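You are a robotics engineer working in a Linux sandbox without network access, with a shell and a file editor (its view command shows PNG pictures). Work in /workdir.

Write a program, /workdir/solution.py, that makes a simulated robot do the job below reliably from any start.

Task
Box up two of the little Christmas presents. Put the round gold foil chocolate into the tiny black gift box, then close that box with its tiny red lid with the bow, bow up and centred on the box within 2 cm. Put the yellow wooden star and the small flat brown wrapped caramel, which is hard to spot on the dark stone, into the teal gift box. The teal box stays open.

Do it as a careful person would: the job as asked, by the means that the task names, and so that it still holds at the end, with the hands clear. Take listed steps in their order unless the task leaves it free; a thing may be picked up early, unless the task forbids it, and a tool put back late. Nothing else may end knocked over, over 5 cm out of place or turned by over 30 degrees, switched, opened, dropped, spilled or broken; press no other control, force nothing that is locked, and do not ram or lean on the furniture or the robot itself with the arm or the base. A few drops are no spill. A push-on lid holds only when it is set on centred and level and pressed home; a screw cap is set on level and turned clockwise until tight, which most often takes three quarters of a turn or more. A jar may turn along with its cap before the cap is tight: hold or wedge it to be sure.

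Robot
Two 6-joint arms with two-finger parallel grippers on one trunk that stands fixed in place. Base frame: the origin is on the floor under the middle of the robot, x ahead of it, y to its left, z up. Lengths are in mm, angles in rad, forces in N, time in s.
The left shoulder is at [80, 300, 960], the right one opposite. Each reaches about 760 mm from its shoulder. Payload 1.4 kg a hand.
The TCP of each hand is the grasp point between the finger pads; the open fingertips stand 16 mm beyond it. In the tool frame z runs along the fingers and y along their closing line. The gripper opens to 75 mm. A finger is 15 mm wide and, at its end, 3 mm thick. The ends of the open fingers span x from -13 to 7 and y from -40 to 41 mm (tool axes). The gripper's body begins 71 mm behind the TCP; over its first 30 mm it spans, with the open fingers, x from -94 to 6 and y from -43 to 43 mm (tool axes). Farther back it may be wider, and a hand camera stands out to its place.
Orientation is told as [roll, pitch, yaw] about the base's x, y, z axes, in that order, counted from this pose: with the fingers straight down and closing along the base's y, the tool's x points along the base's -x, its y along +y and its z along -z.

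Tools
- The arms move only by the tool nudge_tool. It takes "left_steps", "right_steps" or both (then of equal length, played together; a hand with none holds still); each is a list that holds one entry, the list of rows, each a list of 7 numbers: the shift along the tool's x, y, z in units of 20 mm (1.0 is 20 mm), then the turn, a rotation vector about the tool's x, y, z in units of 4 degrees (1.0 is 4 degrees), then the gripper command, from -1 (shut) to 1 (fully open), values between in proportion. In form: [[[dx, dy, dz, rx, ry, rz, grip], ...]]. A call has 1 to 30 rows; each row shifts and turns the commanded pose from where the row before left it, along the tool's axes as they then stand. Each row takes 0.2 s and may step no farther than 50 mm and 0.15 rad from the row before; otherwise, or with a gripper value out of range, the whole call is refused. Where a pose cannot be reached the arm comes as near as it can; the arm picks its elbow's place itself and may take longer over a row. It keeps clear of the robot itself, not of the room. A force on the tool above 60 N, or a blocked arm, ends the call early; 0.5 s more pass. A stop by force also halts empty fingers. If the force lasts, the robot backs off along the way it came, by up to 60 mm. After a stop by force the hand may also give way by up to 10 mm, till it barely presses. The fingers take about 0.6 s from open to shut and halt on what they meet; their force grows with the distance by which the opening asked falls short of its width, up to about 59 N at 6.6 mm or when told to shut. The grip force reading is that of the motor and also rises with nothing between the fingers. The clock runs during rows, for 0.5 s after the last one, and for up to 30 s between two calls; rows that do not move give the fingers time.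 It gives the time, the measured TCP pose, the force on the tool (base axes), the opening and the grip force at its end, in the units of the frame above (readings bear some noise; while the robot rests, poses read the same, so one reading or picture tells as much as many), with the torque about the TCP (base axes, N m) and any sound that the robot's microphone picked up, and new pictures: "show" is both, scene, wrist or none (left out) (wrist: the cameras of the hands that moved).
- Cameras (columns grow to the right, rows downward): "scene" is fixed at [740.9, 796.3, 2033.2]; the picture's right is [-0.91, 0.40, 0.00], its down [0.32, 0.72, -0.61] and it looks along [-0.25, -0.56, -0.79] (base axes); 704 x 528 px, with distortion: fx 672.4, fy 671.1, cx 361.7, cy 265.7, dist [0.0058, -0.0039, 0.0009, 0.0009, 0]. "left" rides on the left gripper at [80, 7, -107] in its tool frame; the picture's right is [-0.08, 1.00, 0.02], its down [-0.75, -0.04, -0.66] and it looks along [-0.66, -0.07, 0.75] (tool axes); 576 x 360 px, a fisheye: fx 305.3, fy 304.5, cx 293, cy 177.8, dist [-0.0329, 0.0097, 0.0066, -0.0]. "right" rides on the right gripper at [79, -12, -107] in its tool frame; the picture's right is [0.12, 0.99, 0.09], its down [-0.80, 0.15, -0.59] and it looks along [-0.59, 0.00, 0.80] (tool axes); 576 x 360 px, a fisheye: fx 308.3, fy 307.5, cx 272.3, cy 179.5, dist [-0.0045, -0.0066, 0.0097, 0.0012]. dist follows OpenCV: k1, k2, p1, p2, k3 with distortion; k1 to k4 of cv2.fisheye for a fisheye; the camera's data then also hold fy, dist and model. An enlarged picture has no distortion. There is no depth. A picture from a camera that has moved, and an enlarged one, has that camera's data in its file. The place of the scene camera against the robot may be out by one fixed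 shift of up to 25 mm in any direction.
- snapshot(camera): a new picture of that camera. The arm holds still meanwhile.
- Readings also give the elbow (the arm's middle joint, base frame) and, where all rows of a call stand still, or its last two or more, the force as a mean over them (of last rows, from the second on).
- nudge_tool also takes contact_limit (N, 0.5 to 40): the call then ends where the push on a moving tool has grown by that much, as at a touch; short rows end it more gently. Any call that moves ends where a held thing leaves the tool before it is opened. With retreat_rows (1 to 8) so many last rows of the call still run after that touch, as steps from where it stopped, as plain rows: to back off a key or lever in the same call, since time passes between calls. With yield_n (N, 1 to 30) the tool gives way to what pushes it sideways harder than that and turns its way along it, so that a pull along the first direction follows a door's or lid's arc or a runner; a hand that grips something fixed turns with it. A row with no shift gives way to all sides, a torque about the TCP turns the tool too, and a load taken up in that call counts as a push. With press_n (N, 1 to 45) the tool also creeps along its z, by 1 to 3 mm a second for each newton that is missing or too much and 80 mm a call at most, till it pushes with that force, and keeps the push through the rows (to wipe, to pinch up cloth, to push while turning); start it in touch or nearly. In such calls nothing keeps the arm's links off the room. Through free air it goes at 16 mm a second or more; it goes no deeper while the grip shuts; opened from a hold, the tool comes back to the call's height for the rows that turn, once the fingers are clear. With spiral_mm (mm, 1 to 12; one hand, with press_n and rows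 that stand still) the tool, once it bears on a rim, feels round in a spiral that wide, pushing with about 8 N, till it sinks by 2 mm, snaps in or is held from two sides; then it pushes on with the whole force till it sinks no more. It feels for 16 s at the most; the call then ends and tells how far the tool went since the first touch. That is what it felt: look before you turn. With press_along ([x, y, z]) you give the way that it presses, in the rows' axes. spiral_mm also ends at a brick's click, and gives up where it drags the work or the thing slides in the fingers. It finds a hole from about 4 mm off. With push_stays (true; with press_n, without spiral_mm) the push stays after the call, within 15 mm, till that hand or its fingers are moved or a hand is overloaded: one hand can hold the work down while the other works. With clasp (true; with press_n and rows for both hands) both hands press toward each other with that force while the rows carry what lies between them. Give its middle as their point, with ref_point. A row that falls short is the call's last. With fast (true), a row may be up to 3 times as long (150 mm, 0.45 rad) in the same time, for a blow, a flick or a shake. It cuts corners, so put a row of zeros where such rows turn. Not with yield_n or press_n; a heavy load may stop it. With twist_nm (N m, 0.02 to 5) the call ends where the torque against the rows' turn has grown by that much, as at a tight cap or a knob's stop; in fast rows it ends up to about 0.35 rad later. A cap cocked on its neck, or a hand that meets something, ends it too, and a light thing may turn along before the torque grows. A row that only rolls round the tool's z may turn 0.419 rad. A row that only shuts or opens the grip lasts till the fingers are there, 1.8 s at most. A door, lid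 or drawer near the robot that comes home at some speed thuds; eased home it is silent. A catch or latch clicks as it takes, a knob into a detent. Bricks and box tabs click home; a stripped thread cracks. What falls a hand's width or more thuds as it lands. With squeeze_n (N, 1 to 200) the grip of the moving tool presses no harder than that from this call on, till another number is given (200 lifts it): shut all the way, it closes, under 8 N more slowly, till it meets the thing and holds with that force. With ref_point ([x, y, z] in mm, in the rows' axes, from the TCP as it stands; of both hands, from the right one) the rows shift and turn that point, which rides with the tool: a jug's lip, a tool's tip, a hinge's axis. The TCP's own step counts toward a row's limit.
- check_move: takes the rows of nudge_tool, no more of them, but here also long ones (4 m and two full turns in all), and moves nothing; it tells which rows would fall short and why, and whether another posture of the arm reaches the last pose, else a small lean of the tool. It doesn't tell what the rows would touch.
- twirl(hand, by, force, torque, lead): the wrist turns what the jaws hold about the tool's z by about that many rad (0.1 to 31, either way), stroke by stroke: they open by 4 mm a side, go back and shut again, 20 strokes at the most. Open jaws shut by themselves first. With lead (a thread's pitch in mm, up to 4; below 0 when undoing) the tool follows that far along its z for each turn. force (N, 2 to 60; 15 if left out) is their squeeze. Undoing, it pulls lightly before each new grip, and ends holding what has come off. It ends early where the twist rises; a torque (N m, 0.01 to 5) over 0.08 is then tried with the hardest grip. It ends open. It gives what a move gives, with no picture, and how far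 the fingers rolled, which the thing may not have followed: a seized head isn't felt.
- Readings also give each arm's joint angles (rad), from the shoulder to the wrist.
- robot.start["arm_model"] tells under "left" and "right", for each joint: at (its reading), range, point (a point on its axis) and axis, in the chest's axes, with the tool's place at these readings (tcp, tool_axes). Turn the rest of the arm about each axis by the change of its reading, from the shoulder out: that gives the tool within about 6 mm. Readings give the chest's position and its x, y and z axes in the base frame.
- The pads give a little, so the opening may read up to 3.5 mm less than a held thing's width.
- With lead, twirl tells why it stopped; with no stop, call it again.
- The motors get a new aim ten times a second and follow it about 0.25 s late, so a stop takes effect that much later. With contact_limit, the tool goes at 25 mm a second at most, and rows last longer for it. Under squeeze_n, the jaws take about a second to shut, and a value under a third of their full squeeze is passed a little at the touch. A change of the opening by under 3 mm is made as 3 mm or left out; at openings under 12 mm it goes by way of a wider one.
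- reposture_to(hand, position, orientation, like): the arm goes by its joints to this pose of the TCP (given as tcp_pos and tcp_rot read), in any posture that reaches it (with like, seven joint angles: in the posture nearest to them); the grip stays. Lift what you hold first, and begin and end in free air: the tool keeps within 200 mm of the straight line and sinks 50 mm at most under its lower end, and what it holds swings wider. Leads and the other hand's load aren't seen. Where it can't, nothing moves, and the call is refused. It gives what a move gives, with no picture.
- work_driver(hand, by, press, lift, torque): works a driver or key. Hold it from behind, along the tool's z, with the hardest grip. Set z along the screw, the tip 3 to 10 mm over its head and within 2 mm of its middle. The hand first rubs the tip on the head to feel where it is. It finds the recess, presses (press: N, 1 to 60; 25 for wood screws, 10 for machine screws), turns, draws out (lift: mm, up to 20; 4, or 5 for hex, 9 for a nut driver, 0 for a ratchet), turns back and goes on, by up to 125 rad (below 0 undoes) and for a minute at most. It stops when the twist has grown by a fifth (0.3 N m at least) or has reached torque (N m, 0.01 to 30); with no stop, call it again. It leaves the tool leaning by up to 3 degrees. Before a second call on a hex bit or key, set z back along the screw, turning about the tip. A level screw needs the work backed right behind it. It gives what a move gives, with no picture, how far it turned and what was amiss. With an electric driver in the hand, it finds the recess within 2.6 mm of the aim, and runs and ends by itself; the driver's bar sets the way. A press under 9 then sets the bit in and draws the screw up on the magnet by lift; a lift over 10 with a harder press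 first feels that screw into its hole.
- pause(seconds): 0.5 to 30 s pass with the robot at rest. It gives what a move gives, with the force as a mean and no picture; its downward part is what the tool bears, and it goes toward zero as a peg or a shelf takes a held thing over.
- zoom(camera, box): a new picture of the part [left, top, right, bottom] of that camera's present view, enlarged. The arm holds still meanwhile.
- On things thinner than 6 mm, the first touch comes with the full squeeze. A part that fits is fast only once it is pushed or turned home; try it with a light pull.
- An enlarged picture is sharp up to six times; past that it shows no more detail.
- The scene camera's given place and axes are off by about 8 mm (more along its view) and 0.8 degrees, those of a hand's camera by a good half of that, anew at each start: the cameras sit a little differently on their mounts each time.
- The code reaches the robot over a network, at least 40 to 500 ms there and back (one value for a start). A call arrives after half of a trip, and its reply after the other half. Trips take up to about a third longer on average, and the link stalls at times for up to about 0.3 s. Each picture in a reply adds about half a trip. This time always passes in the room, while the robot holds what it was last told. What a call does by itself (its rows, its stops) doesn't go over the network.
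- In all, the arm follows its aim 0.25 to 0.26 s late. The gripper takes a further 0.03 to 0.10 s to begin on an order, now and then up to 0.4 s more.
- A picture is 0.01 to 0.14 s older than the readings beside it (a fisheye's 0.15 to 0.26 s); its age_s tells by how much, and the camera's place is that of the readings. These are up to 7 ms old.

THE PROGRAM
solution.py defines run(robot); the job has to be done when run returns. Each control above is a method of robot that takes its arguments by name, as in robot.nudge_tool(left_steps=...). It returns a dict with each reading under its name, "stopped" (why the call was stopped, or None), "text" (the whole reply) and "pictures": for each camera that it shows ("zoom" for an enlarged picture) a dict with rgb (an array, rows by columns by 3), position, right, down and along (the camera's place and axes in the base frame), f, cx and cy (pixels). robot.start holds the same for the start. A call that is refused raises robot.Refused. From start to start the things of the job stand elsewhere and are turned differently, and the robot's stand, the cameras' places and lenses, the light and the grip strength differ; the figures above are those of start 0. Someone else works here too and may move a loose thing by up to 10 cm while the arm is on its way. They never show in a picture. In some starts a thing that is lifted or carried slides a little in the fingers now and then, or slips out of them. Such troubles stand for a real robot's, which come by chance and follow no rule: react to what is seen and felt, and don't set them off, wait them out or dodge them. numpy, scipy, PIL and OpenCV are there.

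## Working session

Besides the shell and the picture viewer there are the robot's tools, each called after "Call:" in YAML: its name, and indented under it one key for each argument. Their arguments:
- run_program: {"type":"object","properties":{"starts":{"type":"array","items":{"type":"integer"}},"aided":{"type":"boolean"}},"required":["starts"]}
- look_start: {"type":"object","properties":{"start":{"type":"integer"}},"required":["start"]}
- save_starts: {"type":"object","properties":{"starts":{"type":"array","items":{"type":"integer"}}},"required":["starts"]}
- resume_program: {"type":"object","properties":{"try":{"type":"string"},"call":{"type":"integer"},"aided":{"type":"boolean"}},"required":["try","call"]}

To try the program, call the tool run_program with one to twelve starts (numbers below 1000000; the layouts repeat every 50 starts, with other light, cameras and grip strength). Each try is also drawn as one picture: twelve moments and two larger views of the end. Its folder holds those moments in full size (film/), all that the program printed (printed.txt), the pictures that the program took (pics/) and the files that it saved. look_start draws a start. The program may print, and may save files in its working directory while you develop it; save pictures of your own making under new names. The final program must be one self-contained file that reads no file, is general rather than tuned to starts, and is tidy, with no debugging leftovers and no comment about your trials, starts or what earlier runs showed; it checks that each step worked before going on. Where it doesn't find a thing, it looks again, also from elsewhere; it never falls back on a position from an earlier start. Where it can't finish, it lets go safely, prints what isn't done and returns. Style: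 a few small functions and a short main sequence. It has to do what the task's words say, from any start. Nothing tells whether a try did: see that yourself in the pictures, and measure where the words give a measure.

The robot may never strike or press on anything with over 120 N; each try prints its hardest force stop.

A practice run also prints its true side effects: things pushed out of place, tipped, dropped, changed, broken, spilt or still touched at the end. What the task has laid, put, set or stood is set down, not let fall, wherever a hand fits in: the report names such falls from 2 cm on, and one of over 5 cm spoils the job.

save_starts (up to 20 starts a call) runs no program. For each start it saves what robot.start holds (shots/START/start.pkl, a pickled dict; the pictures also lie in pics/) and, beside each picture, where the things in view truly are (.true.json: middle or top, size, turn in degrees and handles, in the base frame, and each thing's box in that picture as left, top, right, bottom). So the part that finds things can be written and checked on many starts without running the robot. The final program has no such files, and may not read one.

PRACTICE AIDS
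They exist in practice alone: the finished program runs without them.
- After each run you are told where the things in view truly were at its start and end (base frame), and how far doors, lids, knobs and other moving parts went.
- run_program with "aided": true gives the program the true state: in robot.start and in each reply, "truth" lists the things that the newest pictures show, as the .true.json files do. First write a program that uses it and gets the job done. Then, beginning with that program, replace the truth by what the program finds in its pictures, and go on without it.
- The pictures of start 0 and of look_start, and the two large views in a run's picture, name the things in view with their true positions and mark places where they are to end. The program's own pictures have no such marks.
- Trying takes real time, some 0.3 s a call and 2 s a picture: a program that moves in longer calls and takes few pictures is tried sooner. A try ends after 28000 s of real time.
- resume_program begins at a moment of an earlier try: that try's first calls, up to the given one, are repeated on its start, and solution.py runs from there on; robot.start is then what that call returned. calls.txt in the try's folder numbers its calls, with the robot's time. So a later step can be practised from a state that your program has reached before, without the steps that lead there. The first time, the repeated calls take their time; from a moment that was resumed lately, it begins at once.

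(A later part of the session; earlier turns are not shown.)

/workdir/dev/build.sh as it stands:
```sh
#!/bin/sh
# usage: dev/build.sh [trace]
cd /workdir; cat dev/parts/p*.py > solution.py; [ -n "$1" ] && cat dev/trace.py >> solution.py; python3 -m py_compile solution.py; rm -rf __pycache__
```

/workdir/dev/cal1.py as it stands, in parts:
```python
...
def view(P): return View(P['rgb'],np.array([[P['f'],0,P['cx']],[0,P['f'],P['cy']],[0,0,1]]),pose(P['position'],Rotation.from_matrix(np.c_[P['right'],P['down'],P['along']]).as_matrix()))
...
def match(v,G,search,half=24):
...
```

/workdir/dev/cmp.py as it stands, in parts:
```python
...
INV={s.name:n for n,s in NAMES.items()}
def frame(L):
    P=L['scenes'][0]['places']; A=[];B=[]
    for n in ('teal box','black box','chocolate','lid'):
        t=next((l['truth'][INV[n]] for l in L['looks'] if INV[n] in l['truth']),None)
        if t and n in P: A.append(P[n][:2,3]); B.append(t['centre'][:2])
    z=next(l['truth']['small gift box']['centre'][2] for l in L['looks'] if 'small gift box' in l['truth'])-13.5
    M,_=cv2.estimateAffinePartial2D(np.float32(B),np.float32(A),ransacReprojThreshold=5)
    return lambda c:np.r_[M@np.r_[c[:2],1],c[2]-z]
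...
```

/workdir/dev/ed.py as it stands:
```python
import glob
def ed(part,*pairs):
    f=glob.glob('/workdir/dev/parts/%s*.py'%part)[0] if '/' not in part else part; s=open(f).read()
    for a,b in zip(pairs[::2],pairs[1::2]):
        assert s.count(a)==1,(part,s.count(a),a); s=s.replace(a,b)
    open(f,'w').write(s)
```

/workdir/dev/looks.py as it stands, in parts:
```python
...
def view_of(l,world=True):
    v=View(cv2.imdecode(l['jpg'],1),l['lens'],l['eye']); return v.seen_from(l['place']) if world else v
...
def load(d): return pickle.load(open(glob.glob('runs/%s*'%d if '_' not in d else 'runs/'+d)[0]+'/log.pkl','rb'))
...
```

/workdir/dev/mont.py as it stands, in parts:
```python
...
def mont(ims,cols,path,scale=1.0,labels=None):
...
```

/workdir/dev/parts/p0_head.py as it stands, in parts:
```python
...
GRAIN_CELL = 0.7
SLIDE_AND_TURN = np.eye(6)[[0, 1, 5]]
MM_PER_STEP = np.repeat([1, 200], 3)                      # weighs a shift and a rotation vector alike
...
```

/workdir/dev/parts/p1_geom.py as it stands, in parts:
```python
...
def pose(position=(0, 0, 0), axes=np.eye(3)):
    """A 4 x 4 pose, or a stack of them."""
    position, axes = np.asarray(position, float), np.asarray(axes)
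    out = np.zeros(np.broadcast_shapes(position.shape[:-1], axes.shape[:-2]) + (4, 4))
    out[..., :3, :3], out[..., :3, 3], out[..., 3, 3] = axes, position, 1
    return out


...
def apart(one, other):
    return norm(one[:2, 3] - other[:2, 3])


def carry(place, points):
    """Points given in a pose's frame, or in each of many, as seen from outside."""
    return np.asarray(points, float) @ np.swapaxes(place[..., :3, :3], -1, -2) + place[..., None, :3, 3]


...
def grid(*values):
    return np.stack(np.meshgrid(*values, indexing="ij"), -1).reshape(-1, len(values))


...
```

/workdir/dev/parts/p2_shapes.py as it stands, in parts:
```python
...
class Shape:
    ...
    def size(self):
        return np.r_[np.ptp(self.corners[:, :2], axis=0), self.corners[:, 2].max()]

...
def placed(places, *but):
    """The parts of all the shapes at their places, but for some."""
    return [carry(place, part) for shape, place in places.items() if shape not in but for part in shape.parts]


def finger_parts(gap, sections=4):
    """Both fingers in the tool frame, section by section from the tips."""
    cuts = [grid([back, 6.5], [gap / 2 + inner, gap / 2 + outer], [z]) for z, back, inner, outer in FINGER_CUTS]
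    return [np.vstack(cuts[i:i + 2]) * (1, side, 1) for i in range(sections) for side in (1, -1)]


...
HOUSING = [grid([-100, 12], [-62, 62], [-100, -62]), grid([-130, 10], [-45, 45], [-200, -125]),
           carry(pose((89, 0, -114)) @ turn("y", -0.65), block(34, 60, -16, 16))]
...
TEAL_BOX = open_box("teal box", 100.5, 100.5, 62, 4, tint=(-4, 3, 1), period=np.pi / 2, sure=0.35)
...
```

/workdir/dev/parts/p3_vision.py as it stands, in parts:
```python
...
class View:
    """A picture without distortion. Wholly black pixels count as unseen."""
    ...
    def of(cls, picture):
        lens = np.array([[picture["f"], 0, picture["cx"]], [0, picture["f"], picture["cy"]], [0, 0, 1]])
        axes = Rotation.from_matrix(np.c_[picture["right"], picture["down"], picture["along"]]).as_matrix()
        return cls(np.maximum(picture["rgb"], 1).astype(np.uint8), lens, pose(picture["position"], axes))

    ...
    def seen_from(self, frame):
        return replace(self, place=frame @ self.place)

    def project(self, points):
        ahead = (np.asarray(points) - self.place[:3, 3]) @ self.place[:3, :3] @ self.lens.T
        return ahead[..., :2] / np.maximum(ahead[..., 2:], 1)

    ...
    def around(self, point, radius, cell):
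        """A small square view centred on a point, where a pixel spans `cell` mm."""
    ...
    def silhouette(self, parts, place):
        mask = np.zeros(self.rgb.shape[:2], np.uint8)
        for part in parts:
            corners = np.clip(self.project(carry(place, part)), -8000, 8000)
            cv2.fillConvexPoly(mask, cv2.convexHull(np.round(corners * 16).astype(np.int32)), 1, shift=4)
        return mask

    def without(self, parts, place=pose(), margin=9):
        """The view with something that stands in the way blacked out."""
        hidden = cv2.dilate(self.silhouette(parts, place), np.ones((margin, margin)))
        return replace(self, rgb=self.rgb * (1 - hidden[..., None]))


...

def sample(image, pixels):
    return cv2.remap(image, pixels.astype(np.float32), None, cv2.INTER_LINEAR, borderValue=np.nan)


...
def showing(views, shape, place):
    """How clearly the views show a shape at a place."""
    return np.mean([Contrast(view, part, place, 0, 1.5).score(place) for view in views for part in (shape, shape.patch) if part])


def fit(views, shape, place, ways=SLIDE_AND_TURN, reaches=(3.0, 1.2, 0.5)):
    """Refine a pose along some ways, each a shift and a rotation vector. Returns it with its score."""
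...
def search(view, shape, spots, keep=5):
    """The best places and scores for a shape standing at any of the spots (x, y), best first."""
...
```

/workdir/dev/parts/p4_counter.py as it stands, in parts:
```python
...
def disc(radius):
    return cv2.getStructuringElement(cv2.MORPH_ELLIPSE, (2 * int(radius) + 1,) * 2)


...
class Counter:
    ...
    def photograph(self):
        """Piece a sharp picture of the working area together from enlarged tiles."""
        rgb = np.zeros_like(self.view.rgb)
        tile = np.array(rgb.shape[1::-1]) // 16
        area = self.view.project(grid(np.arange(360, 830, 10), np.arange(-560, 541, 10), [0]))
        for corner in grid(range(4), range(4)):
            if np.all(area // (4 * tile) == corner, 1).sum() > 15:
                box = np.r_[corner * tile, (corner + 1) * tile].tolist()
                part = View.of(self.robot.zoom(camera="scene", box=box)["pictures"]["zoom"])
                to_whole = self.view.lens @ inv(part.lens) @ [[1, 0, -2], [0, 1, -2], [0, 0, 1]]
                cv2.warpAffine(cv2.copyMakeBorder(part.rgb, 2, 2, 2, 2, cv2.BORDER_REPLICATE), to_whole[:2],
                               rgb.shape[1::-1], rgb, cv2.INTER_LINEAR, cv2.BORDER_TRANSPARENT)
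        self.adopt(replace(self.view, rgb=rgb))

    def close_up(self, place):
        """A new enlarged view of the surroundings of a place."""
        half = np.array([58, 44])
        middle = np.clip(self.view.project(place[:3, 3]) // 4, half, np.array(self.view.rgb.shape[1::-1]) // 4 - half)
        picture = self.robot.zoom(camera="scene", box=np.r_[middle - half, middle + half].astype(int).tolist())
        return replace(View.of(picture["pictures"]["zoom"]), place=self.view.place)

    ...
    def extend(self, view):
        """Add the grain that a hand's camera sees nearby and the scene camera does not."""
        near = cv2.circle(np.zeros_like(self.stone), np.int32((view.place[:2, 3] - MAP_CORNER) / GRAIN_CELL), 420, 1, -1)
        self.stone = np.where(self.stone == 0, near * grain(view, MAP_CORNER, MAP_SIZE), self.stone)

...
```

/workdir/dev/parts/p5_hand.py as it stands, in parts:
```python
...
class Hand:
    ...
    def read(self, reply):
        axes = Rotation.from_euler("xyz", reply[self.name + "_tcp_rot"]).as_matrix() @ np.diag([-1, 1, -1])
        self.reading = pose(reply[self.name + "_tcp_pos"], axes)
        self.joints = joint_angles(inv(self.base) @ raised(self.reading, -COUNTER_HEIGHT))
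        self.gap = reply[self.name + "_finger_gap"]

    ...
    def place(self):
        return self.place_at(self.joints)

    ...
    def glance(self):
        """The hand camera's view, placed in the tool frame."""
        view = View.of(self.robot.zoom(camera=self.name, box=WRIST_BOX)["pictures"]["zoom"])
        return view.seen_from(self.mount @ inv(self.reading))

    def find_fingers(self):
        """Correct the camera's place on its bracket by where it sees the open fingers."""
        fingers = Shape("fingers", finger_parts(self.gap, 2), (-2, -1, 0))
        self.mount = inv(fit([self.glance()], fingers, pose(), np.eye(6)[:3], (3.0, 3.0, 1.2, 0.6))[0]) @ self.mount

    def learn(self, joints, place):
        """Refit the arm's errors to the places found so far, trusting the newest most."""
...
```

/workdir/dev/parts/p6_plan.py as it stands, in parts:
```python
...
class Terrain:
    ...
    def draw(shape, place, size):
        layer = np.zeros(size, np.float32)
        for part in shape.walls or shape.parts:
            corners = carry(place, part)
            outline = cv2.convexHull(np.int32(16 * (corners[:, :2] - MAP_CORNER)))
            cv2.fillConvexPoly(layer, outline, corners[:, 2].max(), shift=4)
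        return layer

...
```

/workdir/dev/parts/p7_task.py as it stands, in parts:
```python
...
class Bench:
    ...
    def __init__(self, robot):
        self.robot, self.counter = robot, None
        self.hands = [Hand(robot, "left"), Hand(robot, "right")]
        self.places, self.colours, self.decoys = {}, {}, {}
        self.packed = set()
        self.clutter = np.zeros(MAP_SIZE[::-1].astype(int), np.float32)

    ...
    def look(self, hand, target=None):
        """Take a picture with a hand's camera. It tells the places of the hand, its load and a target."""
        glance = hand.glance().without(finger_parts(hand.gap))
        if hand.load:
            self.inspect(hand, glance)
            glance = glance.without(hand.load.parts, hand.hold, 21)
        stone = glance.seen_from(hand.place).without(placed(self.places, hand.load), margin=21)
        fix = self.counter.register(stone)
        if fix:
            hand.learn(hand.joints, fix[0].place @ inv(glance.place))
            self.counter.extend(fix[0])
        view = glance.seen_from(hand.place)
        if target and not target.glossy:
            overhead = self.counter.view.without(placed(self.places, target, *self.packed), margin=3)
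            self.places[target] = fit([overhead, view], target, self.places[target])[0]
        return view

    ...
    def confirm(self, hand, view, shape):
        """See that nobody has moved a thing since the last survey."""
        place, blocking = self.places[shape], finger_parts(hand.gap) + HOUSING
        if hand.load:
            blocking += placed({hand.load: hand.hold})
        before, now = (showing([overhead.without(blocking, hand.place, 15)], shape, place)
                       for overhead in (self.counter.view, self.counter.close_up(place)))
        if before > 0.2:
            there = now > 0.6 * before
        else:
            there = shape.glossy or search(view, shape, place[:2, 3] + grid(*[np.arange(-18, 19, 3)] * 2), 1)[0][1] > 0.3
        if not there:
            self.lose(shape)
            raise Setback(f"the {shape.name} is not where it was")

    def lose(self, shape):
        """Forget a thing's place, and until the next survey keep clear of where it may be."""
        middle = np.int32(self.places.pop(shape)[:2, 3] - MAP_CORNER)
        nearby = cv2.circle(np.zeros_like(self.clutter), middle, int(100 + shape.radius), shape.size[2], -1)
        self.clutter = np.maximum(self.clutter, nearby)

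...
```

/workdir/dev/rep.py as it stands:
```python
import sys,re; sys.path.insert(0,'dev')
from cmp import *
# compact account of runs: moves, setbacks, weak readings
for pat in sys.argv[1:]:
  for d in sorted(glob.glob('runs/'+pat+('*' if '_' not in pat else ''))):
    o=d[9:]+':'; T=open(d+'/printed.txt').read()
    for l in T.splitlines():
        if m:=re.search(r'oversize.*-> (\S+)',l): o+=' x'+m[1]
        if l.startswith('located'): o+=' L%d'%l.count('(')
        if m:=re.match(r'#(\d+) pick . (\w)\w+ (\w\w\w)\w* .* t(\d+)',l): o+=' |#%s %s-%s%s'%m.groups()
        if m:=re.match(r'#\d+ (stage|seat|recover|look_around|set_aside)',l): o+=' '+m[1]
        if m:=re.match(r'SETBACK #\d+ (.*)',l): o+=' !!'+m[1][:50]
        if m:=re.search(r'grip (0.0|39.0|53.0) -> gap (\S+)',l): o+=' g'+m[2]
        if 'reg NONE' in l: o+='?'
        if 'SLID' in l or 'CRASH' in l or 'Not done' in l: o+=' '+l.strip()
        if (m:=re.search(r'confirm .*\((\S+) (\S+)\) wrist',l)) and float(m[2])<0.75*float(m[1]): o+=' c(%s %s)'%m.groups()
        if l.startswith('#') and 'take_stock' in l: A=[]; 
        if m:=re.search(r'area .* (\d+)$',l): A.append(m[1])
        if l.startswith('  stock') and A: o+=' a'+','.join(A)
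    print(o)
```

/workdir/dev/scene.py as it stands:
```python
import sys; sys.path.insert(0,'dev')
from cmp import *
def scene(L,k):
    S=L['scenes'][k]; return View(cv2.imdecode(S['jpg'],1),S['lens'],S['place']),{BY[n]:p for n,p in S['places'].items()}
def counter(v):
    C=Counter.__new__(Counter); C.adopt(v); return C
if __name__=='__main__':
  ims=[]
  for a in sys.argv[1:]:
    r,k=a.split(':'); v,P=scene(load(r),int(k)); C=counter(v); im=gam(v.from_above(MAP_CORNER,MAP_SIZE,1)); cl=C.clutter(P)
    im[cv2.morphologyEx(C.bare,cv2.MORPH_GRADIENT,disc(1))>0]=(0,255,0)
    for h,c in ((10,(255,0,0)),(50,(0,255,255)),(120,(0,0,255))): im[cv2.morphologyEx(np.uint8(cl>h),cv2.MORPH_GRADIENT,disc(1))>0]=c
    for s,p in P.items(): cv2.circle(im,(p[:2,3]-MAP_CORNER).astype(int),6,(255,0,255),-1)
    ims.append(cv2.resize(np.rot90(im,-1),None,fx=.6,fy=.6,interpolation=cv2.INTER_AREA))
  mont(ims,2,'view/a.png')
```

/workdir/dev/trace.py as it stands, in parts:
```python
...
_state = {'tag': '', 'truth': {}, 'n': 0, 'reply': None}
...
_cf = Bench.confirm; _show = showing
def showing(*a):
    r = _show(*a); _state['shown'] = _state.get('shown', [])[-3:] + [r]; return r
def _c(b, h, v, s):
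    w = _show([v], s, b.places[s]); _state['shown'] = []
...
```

View /workdir/view/a.png

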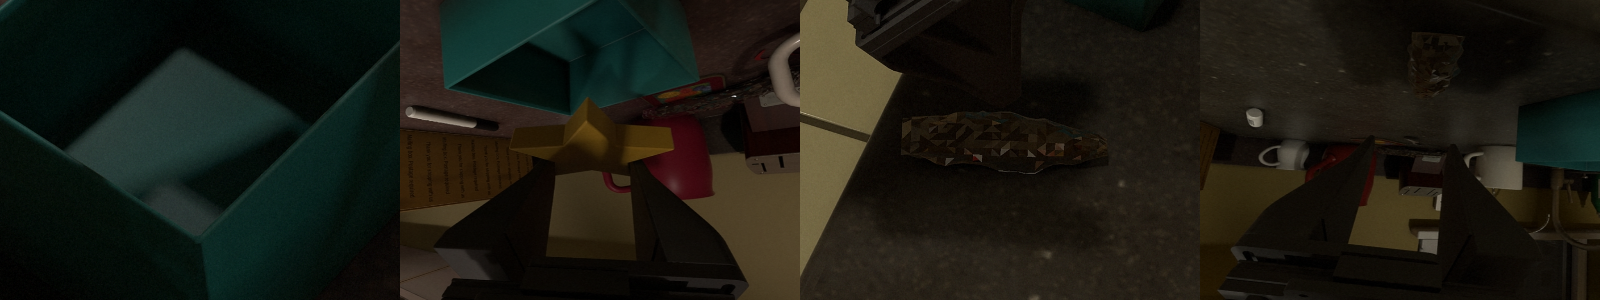

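```bash
cd /workdir && cat > dev/conf1.py <<'E'
import sys,json,re; sys.path.insert(0,'dev')
from scene import *
def nth(run,call):
    calls=[l.split() for l in open('runs/%s/calls.txt'%run) if l[0].isdigit()]
    k=sum(1 for c in calls if int(c[0])<=call and c[3]=='zoom')
    f=sorted(glob.glob('runs/%s/pics/*zoom.png'%run))[k-1]; j=json.load(open(f[:-3]+'json')); j['rgb']=cv2.imread(f)[...,::-1]; return View.of(j)
def events(run):
    L=load(run); last=None
    for l in open('runs/%s/printed.txt'%run):
        if m:=re.search(r' look(\d+)',l): last=L['looks'][int(m[1])]
        if m:=re.match(r' +confirm ([a-z ]+) (\(.*)',l):
            k=max(i for i,s in enumerate(L['scenes']) if s['n']<last['n']); v,P=scene(L,k)
            c=nth(run,last['n']+1)
            if c.rgb.shape[0]==576: continue
            yield BY[m[1]],last['places'][m[1]],v,replace(c,place=v.place),last,m[2]
def edges(view,shape,place,pad):
    v=view.around(carry(place,shape.corners).mean(0),norm(shape.size)/2+pad,1.0)
    g=cv2.GaussianBlur(np.log(v.rgb+8),(5,5),0.9)
    z=(np.gradient(g,axis=1)+1j*np.gradient(g,axis=0)); z=(z**2).sum(2)
    return v,np.nan_to_num(z/(abs(z)+0.003))
if __name__=='__main__':
  for run in sys.argv[1:]:
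    seen=set()
    for s,p,v,c,l,txt in events(run):
        key=(s.name,l['load'],l['place'][2,3]//25)
        if key in seen: continue
        seen.add(key)
        blocking=finger_parts(l['gap'])+HOUSING+(placed({BY[l['load']]:l['hold']}) if l['load'] else [])
        c=c.without(blocking,l['place'],15)
        a,A=edges(v,s,p,5); out=[]
        for d in ((0,0),(4,0),(0,4),(-8,8),(15,10),(-30,0),(0,40)):
            b,B=edges(c,s,pose((*d,0))@p,5); m=cv2.dilate(a.silhouette(s.parts,p),disc(1))*(B!=0)*(A!=0)>0
            out.append((A*B.conj()).real[m].sum()/np.sqrt((abs(A[m])**2).sum()*(abs(B[m])**2).sum()+1e-9))
            if d==(0,0): vis=m.sum()/a.silhouette(s.parts,p).sum()
        print(run[4:],s.name,txt,'vis %.2f'%vis,' '.join('%.2f'%x for x in out))
E
python dev/conf1.py 022_start32 022_start37 022_start11 022_start2 021_start11 2>&1 | cut -c1-140
```

```text
/workdir/dev/conf1.py:20: RuntimeWarning: invalid value encountered in divide
  return v,np.nan_to_num(z/(abs(z)+0.003))
start32 chocolate (0.723 0.742) wrist 0.79 vis 0.57 0.82 0.33 0.35 -0.25 -0.13 -0.41 0.00
start32 chocolate (0 0 0.691) wrist 0.68 vis 0.00 0.00 0.00 0.00 0.00 0.00 0.00 0.00
start32 black box (0.257 0.208) wrist 0.66 vis 0.16 0.83 0.64 0.66 0.79 -0.05 -0.28 0.00
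start32 black box (0 0 0.678) wrist 0.64 vis 0.00 0.00 0.00 0.00 0.00 0.00 0.00 0.00
start32 lid (0.435 0.5) wrist 0.66 vis 0.46 0.75 0.09 0.28 -0.01 0.03 -0.14 -0.35
start32 lid (0 0 0.686) wrist 0.68 vis 0.00 0.00 0.41 0.00 0.00 -0.11 -0.06 0.00
start32 black box (0.343 0.29) wrist 0.73 vis 0.27 0.83 0.62 0.59 0.26 -0.21 -0.17 0.00
start32 black box (0.0589 0.0607 0.713) wrist 0.71 vis 0.02 0.80 0.95 0.96 0.00 0.00 0.04 0.00
start32 star (0.811 0.818) wrist 0.81 vis 1.09 0.89 0.35 0.52 0.03 -0.02 0.00 0.02
start32 star (0.805 0.813) wrist 0.81 vis 0.70 0.89 0.33 0.52 0.00 0.00 0.05 -0.09
start32 teal box (0.666 0.675) wrist 0.49 vis 0.91 0.72 0.46 0.57 0.16 0.07 0.00 0.05
start32 teal box (0.657 0.671) wrist 0.50 vis 0.78 0.75 0.47 0.59 0.14 0.06 0.02 0.06
start32 caramel (0.659 -0.0805) wrist 0.17 vis 1.08 0.50 0.16 0.09 0.10 0.10 0.07 0.05
start37 chocolate (0.779 0.766) wrist 0.81 vis 1.16 0.76 0.00 0.28 -0.03 0.06 -0.01 0.13
start37 chocolate (0.788 0.757) wrist 0.81 vis 1.15 0.73 -0.02 0.26 -0.08 0.14 0.08 -0.09
start37 black box (0.817 0.707) wrist 0.67 vis 1.08 0.72 0.40 0.45 0.14 0.20 -0.13 -0.09
start37 black box (0.804 0.679) wrist 0.74 vis 1.01 0.67 0.38 0.40 0.17 0.14 -0.11 -0.10
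start37 lid (0.634 0.631) wrist 0.66 vis 1.10 0.77 0.18 0.29 0.03 0.10 0.05 0.02
start37 lid (0.601 0.583) wrist 0.66 vis 0.56 0.78 0.23 0.33 0.03 0.12 0.05 0.02
start37 black box (0.815 0.699) wrist 0.50 vis 1.09 0.76 0.39 0.35 0.12 0.18 -0.05 -0.03
start37 black box (0.812 0.637) wrist 0.57 vis 0.76 0.58 0.26 0.21 -0.00 0.09 0.01 0.05
start37 star (0.735 0.734) wrist 0.79 vis 1.00 0.90 0.50 0.36 0.06 0.15 0.01 0.01
start37 star (0.697 0.731) wrist 0.78 vis 0.60 0.86 0.48 0.38 0.02 0.24 -0.09 0.04
start37 teal box (0.638 0.0664) wrist 0.18 vis 0.54 0.75 0.50 0.54 0.15 0.18 0.08 0.15
start37 star (0.752 0.748) wrist 0.79 vis 1.05 0.91 0.50 0.36 0.06 0.12 -0.05 0.07
start37 caramel (0.664 0.686) wrist 0.58 vis 1.10 0.89 0.19 0.31 0.12 0.05 0.06 0.09
start37 caramel (0.647 0.594) wrist 0.51 vis 1.05 0.81 0.17 0.28 0.14 0.06 0.11 0.09
start37 teal box (0.644 0.0657) wrist 0.32 vis 0.54 0.75 0.54 0.54 0.14 0.14 0.10 0.15
start11 chocolate (0.792 0.504) wrist 0.53 vis 1.16 0.51 0.22 0.27 0.01 -0.02 0.13 0.09
start11 chocolate (0.275 0.326) wrist 0.27 vis 0.16 0.57 0.52 0.46 0.03 0.06 0.09 0.12
start11 black box (0.691 0.72) wrist 0.74 vis 1.01 0.81 0.44 0.54 0.30 0.08 -0.10 -0.00
start11 black box (0.75 0.712) wrist 0.74 vis 0.83 0.67 0.34 0.43 0.25 0.04 -0.07 0.01
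start11 lid (0.611 0.611) wrist 0.75 vis 0.60 0.66 0.14 0.23 0.06 0.04 -0.04 -0.00
start11 lid (0.00715 0.0663 0.645) wrist 0.65 vis 0.03 0.77 0.49 0.51 0.21 0.13 0.15 -0.01
start11 black box (0.656 0.586) wrist 0.76 vis 0.63 0.74 0.37 0.48 0.16 0.14 -0.08 0.01
start11 black box (0.408 0.433) wrist 0.74 vis 0.24 0.69 0.48 0.50 0.24 0.11 -0.15 -0.10
start11 star (0 0 0.798) wrist 0.80 vis 0.00 0.00 0.00 0.00 0.00 0.00 0.00 0.01
start11 star (0 0 0.786) wrist 0.78 vis 0.00 0.00 0.00 0.00 0.00 0.00 0.00 0.00
start11 teal box (0.158 0.203 0.482) wrist 0.31 vis 0.17 0.76 0.57 0.48 0.32 0.25 -0.13 0.15
start11 teal box (0.315 0.317) wrist 0.51 vis 0.21 0.65 0.43 0.44 0.31 0.19 -0.11 0.17
start11 caramel (0.198 0.0612) wrist 0.15 vis 0.13 0.52 -0.00 0.16 -0.05 0.01 0.00 0.12
start11 teal box (0.252 0.288) wrist 0.53 vis 0.14 0.93 0.67 0.63 0.46 0.19 0.00 0.15
start11 teal box (0.196 0.229 0.607) wrist 0.62 vis 0.08 0.94 0.64 0.64 0.49 0.01 0.04 0.22
start2 chocolate (0 0 0.83) wrist 0.83 vis 0.00 0.00 0.00 0.00 0.00 0.00 0.00 0.00
start2 chocolate (0 0 0.814) wrist 0.82 vis 0.00 0.00 0.00 0.00 0.00 0.00 0.00 0.00
start2 black box (0 0 0.775) wrist 0.69 vis 0.00 0.00 0.00 0.00 0.00 0.00 -0.28 0.00
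start2 black box (0 0 0.787) wrist 0.79 vis 0.00 0.00 0.00 0.00 0.00 0.00 0.00 0.00
start2 lid (0 0 0.755) wrist 0.75 vis 0.00 0.00 0.00 0.00 0.00 0.00 0.05 0.00
start2 lid (0 0 0.759) wrist 0.75 vis 0.00 0.00 0.00 0.00 0.00 0.00 -0.05 0.00
start2 black box (0.0916 0.119 0.786) wrist 0.78 vis 0.03 0.88 0.75 0.00 0.00 0.00 -0.17 0.00
start2 black box (0 0 0.796) wrist 0.80 vis 0.00 0.00 0.00 0.00 0.00 0.00 0.00 0.00
start2 star (0.845 0.851) wrist 0.53 vis 1.09 0.89 0.44 0.49 0.02 -0.06 0.00 0.09
start2 star (0.628 0.65) wrist 0.82 vis 0.40 0.89 0.43 0.51 -0.17 -0.14 0.02 0.00
start2 teal box (0.645 0.663) wrist 0.44 vis 0.75 0.70 0.45 0.50 0.28 0.10 -0.01 -0.09
start2 teal box (0.588 0.63) wrist 0.22 vis 0.60 0.68 0.43 0.48 0.27 0.11 -0.03 -0.08
start2 caramel (0.601 0.531) wrist 0.27 vis 0.90 0.62 0.19 0.16 0.09 0.03 0.03 -0.15
start2 caramel (0.561 0.506) wrist 0.12 vis 0.35 0.70 0.17 0.17 -0.14 -0.02 0.22 -0.46
start2 teal box (0.671 0.678) wrist 0.22 vis 0.88 0.81 0.50 0.57 0.29 0.13 -0.00 -0.05
start11 chocolate (0.80 0.70) wrist 0.72 vis 1.13 0.58 0.07 0.18 -0.16 -0.18 -0.01 0.13
start11 chocolate (0.57 0.55) wrist 0.45 vis 0.30 0.55 0.16 0.30 -0.09 -0.15 0.02 0.03
start11 black box (0.82 0.71) wrist 0.81 vis 0.77 0.78 0.34 0.49 0.25 0.14 -0.07 -0.00
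start11 black box (0.57 0.49) wrist 0.86 vis 0.33 0.62 0.21 0.48 0.23 -0.01 0.01 -0.05
start11 lid (0.69 0.71) wrist 0.79 vis 0.69 0.75 0.10 0.19 0.05 0.02 0.00 0.02
start11 lid (0.19 0.24) wrist 0.68 vis 0.12 0.69 0.27 0.35 0.04 0.12 -0.16 -0.02
start11 black box (0.82 0.74) wrist 0.86 vis 0.79 0.65 0.29 0.41 0.12 0.08 -0.09 -0.10
start11 black box (0.66 0.53) wrist 0.86 vis 0.47 0.46 0.18 0.36 0.15 -0.01 -0.04 -0.02
start11 star (0.00 0.00 0.02) wrist 0.02 vis 0.00 0.00 0.00 0.25 -0.03 0.00 -0.01 0.04
start11 caramel (0.50 0.18) wrist 0.22 vis 0.42 0.50 0.10 0.17 0.19 0.08 0.12 0.16
```

```bash
cd /workdir && cat > dev/teal1.py <<'E'
import sys,re; sys.path.insert(0,'dev')
from scene import *
ims=[]
for run in sys.argv[1:]:
    L=load(run); F=frame(L); T=open('runs/%s/printed.txt'%run).read(); n=0
    for i,l in enumerate(L['looks']):
        if l['load'] in('star','caramel') and INV[l['load']] in l['truth'] and l['tag'] in('seat','pick'):
            n+=1
            if n>12: break
            s=BY[l['load']]; k=max(i for i,x in enumerate(L['scenes']) if x['n']<l['n']); box=L['scenes'][k]['places']['teal box']
            err=F(l['truth'][INV[s.name]]['centre'])-carry(l['place']@l['hold'],[[0,0,s.size[2]/2]])[0]
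            reg=re.search(r'look%d .* reg (\S+)'%i,T)[1]
            if l['tag']=='pick': print(run,i,'pick',err); continue
            v=view_of(l,False).without(finger_parts(l['gap'])).without(s.parts,l['hold'],21).seen_from(l['place'])
            p,sc=fit([v],TEAL_BOX,box,np.eye(6)[:3],(6,3,1.2))
            print('  ',i,reg,'true',err,'fit',(box-p)[:3,3],'%.2f -> %.2f'%(showing([v],TEAL_BOX,box),sc))
            if reg=='NONE':
                im=gam(v.rgb); draw(im,v,TEAL_BOX.parts,box,(0,0,255)); draw(im,v,TEAL_BOX.parts,p,(0,255,0)); ims.append(cv2.resize(im,(320,320),interpolation=cv2.INTER_AREA))
mont(ims[::max(1,len(ims)//5)][:5],5,'view/a.png')
E
python dev/teal1.py 022_start11 022_start2 022_start37
```

```text
   37 22 true [-0.5 -4.   2.3] fit [-4.5  3.2  3.9] 0.31 -> 0.75
   38 21 true [-0.1 -3.4  2.2] fit [-4.3  3.   3.8] 0.29 -> 0.73
   39 18 true [-0.8 -3.5  1.9] fit [-4.1  2.9  3.6] 0.26 -> 0.74
   45 NONE true [-0.9 -8.4  3.3] fit [-3.2 -2.3  3.8] 0.53 -> 0.73
   46 NONE true [-0.8 -8.6  2.8] fit [-3.6 -2.8  3.8] 0.53 -> 0.74
   47 NONE true [-1.5 -7.8  1.7] fit [-3.5 -2.2  3.1] 0.55 -> 0.74
   48 NONE true [-0.6 -7.   2.7] fit [-3.1 -1.6  3.2] 0.55 -> 0.73
   32 NONE true [ 2.2  4.  -1.3] fit [-12.4 -21.6  -0.8] 0.44 -> 0.32
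   33 NONE true [ 3.2  4.6 -1.7] fit [-9.9 -3.7 15. ] 0.42 -> 0.16
   34 NONE true [ 2.5  4.4 -2. ] fit [-3.1 -5.8  0.5] 0.30 -> 0.32
   35 NONE true [ 2.6  4.4 -1. ] fit [ -5.  -10.7   0.1] 0.14 -> 0.27
   41 NONE true [ 2.6 -5.9  4.4] fit [-0.6 -5.9  4.2] 0.22 -> 0.73
   42 NONE true [ 2.  -5.8  4.3] fit [-0.3 -5.7  4.5] 0.21 -> 0.74
   43 NONE true [ 2.6 -4.4  3.9] fit [-0.3 -4.1  4.9] 0.15 -> 0.68
   33 NONE true [ 5.2 -2.4 -3.2] fit [ 2.   2.  -3.7] 0.18 -> 0.74
   42 NONE true [ 5.7 -1.6 -2.9] fit [ 1.8  2.2 -3.8] 0.17 -> 0.75
   51 NONE true [ 4.  -1.8 -2.8] fit [ 1.5  1.4 -3.3] 0.27 -> 0.76
   60 NONE true [ 4.3 -2.1 -2.2] fit [ 2.5  1.6 -3.2] 0.20 -> 0.75
   69 NONE true [ 4.3 -1.9 -2.9] fit [ 1.2  1.5 -3.5] 0.23 -> 0.75
   78 NONE true [ 5.2 -2.6 -2.9] fit [ 2.5  1.3 -2.6] 0.27 -> 0.76
   87 NONE true [ 2.2 -2.8 -4. ] fit [ 2.9  0.9 -3.4] 0.22 -> 0.67
   97 NONE true [6.6 3.2 4.5] fit [ 1.2 -1.9  2.3] 0.32 -> 0.60
   106 NONE true [6.2 4.  5.2] fit [ 1.2 -1.7  2.2] 0.30 -> 0.59
   115 NONE true [7.1 4.3 5.3] fit [ 1.8 -1.2  3. ] 0.34 -> 0.65
   124 NONE true [5.9 3.9 4.2] fit [ 1.9 -2.3  2.8] 0.27 -> 0.59
   133 NONE true [8.  2.7 5.1] fit [ 1.8 -2.8  2.9] 0.22 -> 0.59
```

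View /workdir/view/a.png

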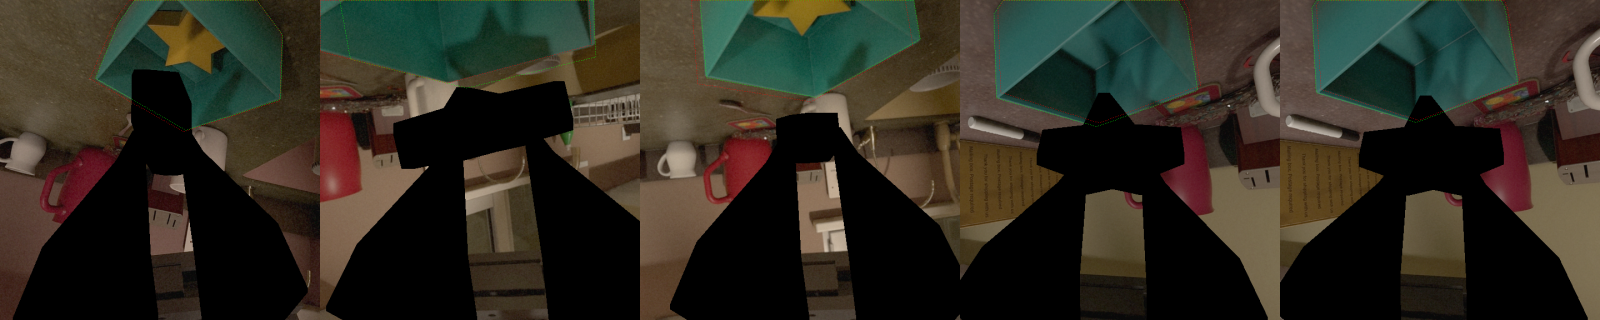

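```bash
cd /workdir && python - <<'E'
import sys; sys.path.insert(0,'dev')
from ed import ed
ed('p3','''def sample(image, pixels):''','''def unchanged(before, after, shape, place):
    """How alike the edges on a thing run in two views of one camera (0 to 1), or None if too little of it shows."""
    def directions(view):
        view = view.around(carry(place, shape.corners).mean(0), norm(shape.size) / 2 + 5, 1.0)
        down, across = np.gradient(cv2.GaussianBlur(np.log(view.rgb + 8), (5, 5), 0.9), axis=(0, 1))
        return np.sum((across + 1j * down)**2, 2)[cv2.dilate(view.silhouette(shape.parts, place), None) > 0]
    edges = np.array([directions(before), directions(after)])
    seen = np.isfinite(edges).all(0)
    one, other = edges[:, seen] / (abs(edges[:, seen]) + 0.003)
    return np.vdot(one, other).real / (norm(one) * norm(other)) if seen.mean() > 0.2 else None


def sample(image, pixels):''')
ed('p4','''    def close_up(self, place):
        """A new enlarged view of the surroundings of a place."""
        half = np.array([58, 44])
        middle = np.clip(self.view.project(place[:3, 3]) // 4, half, np.array(self.view.rgb.shape[1::-1]) // 4 - half)
''','''    def close_up(self, points):
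        """A new enlarged view of the surroundings of some points."""
        half = np.array([88, 66])
        middle = np.clip(self.view.project(points).mean(0) // 4, half, np.array(self.view.rgb.shape[1::-1]) // 4 - half)
''','np.arange(360, 830, 10)','np.arange(330, 830, 10)')
ed('p7','''        before, now = (showing([overhead.without(blocking, hand.place, 15)], shape, place)
                       for overhead in (self.counter.view, self.counter.close_up(place)))
        if before > 0.2:
            there = now > 0.6 * before
        else:
            there = shape.glossy or search(view, shape, place[:2, 3] + grid(*[np.arange(-18, 19, 3)] * 2), 1)[0][1] > 0.3
        if not there:
            self.lose(shape)
''','''        now = self.counter.close_up(carry(place, shape.corners)).without(blocking, hand.place, 15)
        likeness = unchanged(self.counter.view, now, shape, place)
        if likeness is None:
            there = shape.glossy or search(view, shape, place[:2, 3] + grid(*[np.arange(-12, 13, 3)] * 2), 1)[0][1] > 0.3
        else:
            there = likeness > 0.33
        found_there_again = any(apart(place, doubted) < 5 for doubted in self.doubted)
        if not (there or found_there_again):
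            self.doubted.append(place)
            self.lose(shape)
''','''        self.packed = set()
''','''        self.packed, self.doubted = set(), []
''','''            self.counter.extend(fix[0])
''','''            self.counter.extend(fix[0])
        elif target is TEAL_BOX:    # it hides the stone, and serves as the landmark instead
            seen, score = fit([glance.seen_from(hand.place)], target, self.places[target], SLIDE, (6.0, 3.0, 1.2))
            if score > 0.5:
                hand.learn(hand.joints, self.places[target] @ inv(seen) @ hand.place)
''')
ed('p0','SLIDE_AND_TURN = np.eye(6)[[0, 1, 5]]','SLIDE, SLIDE_AND_TURN = np.eye(6)[:3], np.eye(6)[[0, 1, 5]]')
ed('p5','np.eye(6)[:3], (3.0','SLIDE, (3.0')
ed('/workdir/dev/trace.py','''def showing(*a):
    r = _show(*a); _state['shown'] = _state.get('shown', [])[-3:] + [r]; return r
''','''_un = unchanged
def unchanged(*a):
    r = _state['shown'] = _un(*a); return r
''')
ed('/workdir/dev/rep.py','''(m:=re.search(r'confirm .*\\((\\S+) (\\S+)\\) wrist',l)) and float(m[2])<0.75*float(m[1]): o+=' c(%s %s)'%m.groups()''','''(m:=re.search(r'confirm .* ([-\\d.e]+) wrist',l)) and float(m[1])<0.45: o+=' c%s'%m[1][:4]''')
E
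dev/build.sh t
```

```text
(no output)
```

Call:
run_program:
  starts: [0,1,4,5,6,7,8,9,32,37]
  aided: true

```text
start 0: the program ran to its end; ended at 510 s after 301 calls; force stops 0; side effects: none; picture: runs/023_start0/film.png
truly, at the start (base frame, mm): foil chocolate middle [480.0, -80.0, 916.0], turned 161.0 degrees; small gift box middle [488.0, -278.0, 920.0], turned 175.0 degrees; lid with a bow middle [508.0, 446.0, 917.0], turned -14.0 degrees; wooden star middle [508.0, -342.0, 915.0], turned -27.0 degrees; gift box middle [621.0, 153.0, 938.0], turned 111.0 degrees; wrapped caramel middle [443.0, 124.0, 916.0], turned 32.0 degrees; box lid middle [421.0, -604.0, 928.0], turned -131.0 degrees; front packing tape middle [620.0, -271.0, 992.0], turned -95.0 degrees
truly, at the end (base frame, mm): foil chocolate middle [493.0, -279.0, 920.0], turned 174.0 degrees; small gift box middle [489.0, -278.0, 920.0], turned 175.0 degrees; lid with a bow middle [489.0, -279.0, 941.0], turned -5.0 degrees; wooden star middle [626.0, 153.0, 919.0], turned -84.0 degrees; gift box middle [621.0, 153.0, 938.0], turned 111.0 degrees; wrapped caramel middle [621.0, 151.0, 936.0], turned 83.0 degrees; box lid middle [421.0, -604.0, 928.0], turned -131.0 degrees
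truly, parts that move: top kitchen chest drawer slides from 0 (shut) to 585 (open) mm: 0 at the start, 0 to 0 on the way, 0 at the end; second kitchen chest drawer slides from 0 (shut) to 585 (open) mm: 0 at the start, 0 to 0 on the way, 0 at the end
                                                                                                                                                                                                                                                                                                                                                                                                                                                                                                                                                                                                                                                                                                                                                                                                                                                                                                                                                                                                                                                                                                                                                                                                                                                                                                                                                                                                                                                                                                                                                                                                                                                                                                                                                                                                                                                                                                                                                                                                                                                                                                                                                                                                                                    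                                                                                                                                                                                                                                                                                                                                              real 603 s cpu 69

start 1: the program ran to its end; ended at 409 s after 306 calls; force stops 0; side effects: none; picture: runs/023_start1/film.png
truly, at the start (base frame, mm): foil chocolate middle [714.0, -298.0, 925.0], turned -177.0 degrees; small gift box middle [603.0, -65.0, 930.0], turned 114.0 degrees; lid with a bow middle [659.0, -400.0, 926.0], turned -34.0 degrees; wooden star middle [569.0, 319.0, 924.0], turned 111.0 degrees; gift box middle [696.0, 118.0, 947.0], turned 14.0 degrees; wrapped caramel middle [525.0, 126.0, 926.0], turned -39.0 degrees; front packing tape middle [793.0, -362.0, 1001.0], turned -84.0 degrees; marker pen middle [831.0, -159.0, 925.0], turned -94.0 degrees; mug middle [738.0, 307.0, 965.0], turned -148.0 degrees
truly, at the end (base frame, mm): foil chocolate middle [604.0, -65.0, 929.0], turned -167.0 degrees; small gift box middle [603.0, -65.0, 930.0], turned 114.0 degrees; lid with a bow middle [603.0, -65.0, 953.0], turned -65.0 degrees; wooden star middle [711.0, 119.0, 928.0], turned 53.0 degrees; gift box middle [715.0, 118.0, 947.0], turned 17.0 degrees; wrapped caramel middle [725.0, 112.0, 946.0], turned -101.0 degrees
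truly, parts that move: top kitchen chest drawer slides from 0 (shut) to 585 (open) mm: 0 at the start, 0 to 0 on the way, 0 at the end; second kitchen chest drawer slides from 0 (shut) to 585 (open) mm: 0 at the start, 0 to 0 on the way, 0 at the end
                                                                                                                                                                                                                                                                                                                                                                                                                                                                                                                                                                                                                                                                                                                                                                                                                                                                                                                                                                                                                                                                                                                                                                                                                                                                                                                                                                                                                                                                                                                                                                                                                                                                                                                                                                                                                                                                                                                                                                                                                                                                                                                                                                                                                                    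                                                                                                                                                                                                                                                                                                                                              real 545 s cpu 64

start 4: the program ran to its end; ended at 371 s after 219 calls; force stops 0; side effects: none; picture: runs/023_start4/film.png
truly, at the start (base frame, mm): foil chocolate middle [404.0, -180.0, 920.0], turned -55.0 degrees; small gift box middle [521.0, -283.0, 925.0], turned -154.0 degrees; lid with a bow middle [587.0, -178.0, 921.0], turned 49.0 degrees; wooden star middle [511.0, 327.0, 920.0], turned 117.0 degrees; gift box middle [603.0, 95.0, 943.0], turned -172.0 degrees; wrapped caramel middle [414.0, 141.0, 921.0], turned 5.0 degrees; front packing tape middle [648.0, -336.0, 997.0], turned -88.0 degrees; marker pen middle [699.0, -136.0, 920.0], turned -98.0 degrees; box lid middle [559.0, -657.0, 933.0], turned -116.0 degrees; top kitchen chest drawer middle [648.0, -39.0, 779.0], slid to 0.0 (shut 0.0, open 585.0); mug middle [733.0, 335.0, 961.0], turned -88.0 degrees
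truly, at the end (base frame, mm): small gift box middle [521.0, -283.0, 925.0], turned -154.0 degrees; lid with a bow middle [523.0, -282.0, 946.0], turned 26.0 degrees; wooden star middle [600.0, 95.0, 924.0], turned 77.0 degrees; gift box middle [603.0, 95.0, 943.0], turned -172.0 degrees; wrapped caramel middle [604.0, 93.0, 941.0], turned 75.0 degrees; box lid middle [559.0, -657.0, 933.0], turned -116.0 degrees; front packing tape middle [648.0, -336.0, 997.0], turned -88.0 degrees
truly, parts that move: top kitchen chest drawer slides from 0 (shut) to 585 (open) mm: 0 at the start, 0 to 0 on the way, 0 at the end; second kitchen chest drawer slides from 0 (shut) to 585 (open) mm: 0 at the start, 0 to 0 on the way, 0 at the end
                                                                                                                                                                                                                                                                                                                                                                                                                                                                                                                                                                                                                                                                                                                                                                                                                                                                                                                                                                                                                                                                                                                                                                                                                                                                                                                                                                                                                                                                                                                                                                                                                                                                                                                      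                                                                                                                                                                                                                                                                                                                                                                                                                                                                                                                                                                                                                                                                                                                                                                                                                                                            real 435 s cpu 50

start 5: the program ran to its end; ended at 657 s after 468 calls; force stops 0; side effects: none; picture: runs/023_start5/film.png
truly, at the start (base frame, mm): foil chocolate middle [685.0, -152.0, 921.0], turned -40.0 degrees; small gift box middle [713.0, -365.0, 926.0], turned -33.0 degrees; lid with a bow middle [507.0, 252.0, 922.0], turned -118.0 degrees; wooden star middle [559.0, -246.0, 921.0], turned 46.0 degrees; gift box middle [713.0, 144.0, 944.0], turned 4.0 degrees; wrapped caramel middle [518.0, 8.0, 922.0], turned -142.0 degrees; front packing tape middle [773.0, -361.0, 998.0], turned -85.0 degrees; marker pen middle [814.0, -159.0, 921.0], turned -95.0 degrees; top kitchen chest drawer middle [759.0, -64.0, 781.0], slid to 0.0 (shut 0.0, open 585.0)
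truly, at the end (base frame, mm): foil chocolate middle [733.0, -148.0, 921.0], turned -53.0 degrees; small gift box middle [713.0, -365.0, 926.0], turned -33.0 degrees; lid with a bow middle [507.0, 252.0, 922.0], turned -118.0 degrees; wooden star middle [711.0, 134.0, 925.0], turned 149.0 degrees; gift box middle [712.0, 141.0, 944.0], turned 5.0 degrees; wrapped caramel middle [711.0, 137.0, 942.0], turned -111.0 degrees
truly, parts that move: top kitchen chest drawer slides from 0 (shut) to 585 (open) mm: 0 at the start, 0 to 0 on the way, 0 at the end; second kitchen chest drawer slides from 0 (shut) to 585 (open) mm: 0 at the start, 0 to 0 on the way, 0 at the end
                                                                                                                                                                                                                                                                                                                                                                                                                                                                                                                                                                                                                                                                                                                                                                                                                                                                                                                                                                                                                                                                                                                                                                                                                                                                                                                                                                                                                                                                                                                                                                                                                                                                                                                                                                                     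                                                                                                                                                                                                                                                                                                                                                               #59 the right hand does not line up; #90 the fingers do not feel the chocolate; #118 the fingers do not get down beside the chocolate; #153 the right hand does not line up; #183 the fingers do not feel the chocolate; #219 the right hand does not line up; #249 the fingers do not feel the chocolate; #283 the star has left the fingers; #316 the star has left the fingers; #407 the left arm stopped: out of reach;  real 781 s cpu 111

start 6: the program ran to its end; ended at 483 s after 283 calls; force stops 0; side effects: none; picture: runs/023_start6/film.png
truly, at the start (base frame, mm): foil chocolate middle [571.0, -342.0, 909.0], turned 16.0 degrees; small gift box middle [425.0, -180.0, 914.0], turned -49.0 degrees; lid with a bow middle [414.0, 192.0, 910.0], turned 23.0 degrees; wooden star middle [539.0, -399.0, 909.0], turned 21.0 degrees; gift box middle [635.0, 60.0, 932.0], turned -7.0 degrees; wrapped caramel middle [419.0, -88.0, 910.0], turned -170.0 degrees; front packing tape middle [643.0, -378.0, 986.0], turned -89.0 degrees; mug middle [694.0, 288.0, 950.0], turned -122.0 degrees; marker pen middle [699.0, -179.0, 909.0], turned -99.0 degrees; top kitchen chest drawer middle [651.0, -80.0, 769.0], slid to 0.0 (shut 0.0, open 585.0); plastic cup middle [694.0, 504.0, 800.0], turned -84.0 degrees
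truly, at the end (base frame, mm): foil chocolate middle [427.0, -180.0, 913.0], turned 53.0 degrees; small gift box middle [425.0, -180.0, 914.0], turned -49.0 degrees; lid with a bow middle [425.0, -181.0, 935.0], turned -49.0 degrees; wooden star middle [633.0, 63.0, 913.0], turned -8.0 degrees; gift box middle [632.0, 59.0, 932.0], turned -7.0 degrees; wrapped caramel middle [630.0, 54.0, 930.0], turned -130.0 degrees
truly, parts that move: top kitchen chest drawer slides from 0 (shut) to 585 (open) mm: 0 at the start, 0 to 0 on the way, 0 at the end; second kitchen chest drawer slides from 0 (shut) to 585 (open) mm: 0 at the start, 0 to 0 on the way, 0 at the end
                                                                                                                                                                                                                                                                                                                                                                                                                                                                                                                                                                                                                                                                                                                                                                                                                                                                                                                                                                                                                                                                                                                                                                                                                                                                                                                                                                                                                                                                                                                                                                                                                                                                                                                                                                                         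                                                                                                                                                                                                                                                                                                                                                                                                                                                                                                                                                                                                                                                                                                                                                    #187 the star has left the fingers;  real 582 s cpu 81

start 7: the program ran to its end; ended at 364 s after 219 calls; force stops 0; side effects: none; picture: runs/023_start7/film.png
truly, at the start (base frame, mm): foil chocolate middle [616.0, -69.0, 924.0], turned 41.0 degrees; small gift box middle [501.0, -324.0, 929.0], turned 143.0 degrees; lid with a bow middle [650.0, -211.0, 925.0], turned 91.0 degrees; wooden star middle [530.0, 306.0, 923.0], turned 0.0 degrees; gift box middle [692.0, 225.0, 946.0], turned 83.0 degrees; wrapped caramel middle [529.0, 182.0, 925.0], turned -102.0 degrees; box lid middle [530.0, -560.0, 936.0], turned -71.0 degrees; teaspoon middle [841.0, 220.0, 919.0], turned 171.0 degrees; front packing tape middle [717.0, -249.0, 1000.0], turned -93.0 degrees; top kitchen chest drawer middle [745.0, 47.0, 783.0], slid to 0.0 (shut 0.0, open 585.0)
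truly, at the end (base frame, mm): foil chocolate middle [502.0, -326.0, 928.0], turned 69.0 degrees; small gift box middle [502.0, -325.0, 929.0], turned 144.0 degrees; lid with a bow middle [505.0, -323.0, 952.0], turned 145.0 degrees; wooden star middle [693.0, 228.0, 927.0], turned -10.0 degrees; gift box middle [690.0, 224.0, 946.0], turned 83.0 degrees; wrapped caramel middle [689.0, 227.0, 945.0], turned -76.0 degrees; box lid middle [530.0, -560.0, 936.0], turned -71.0 degrees
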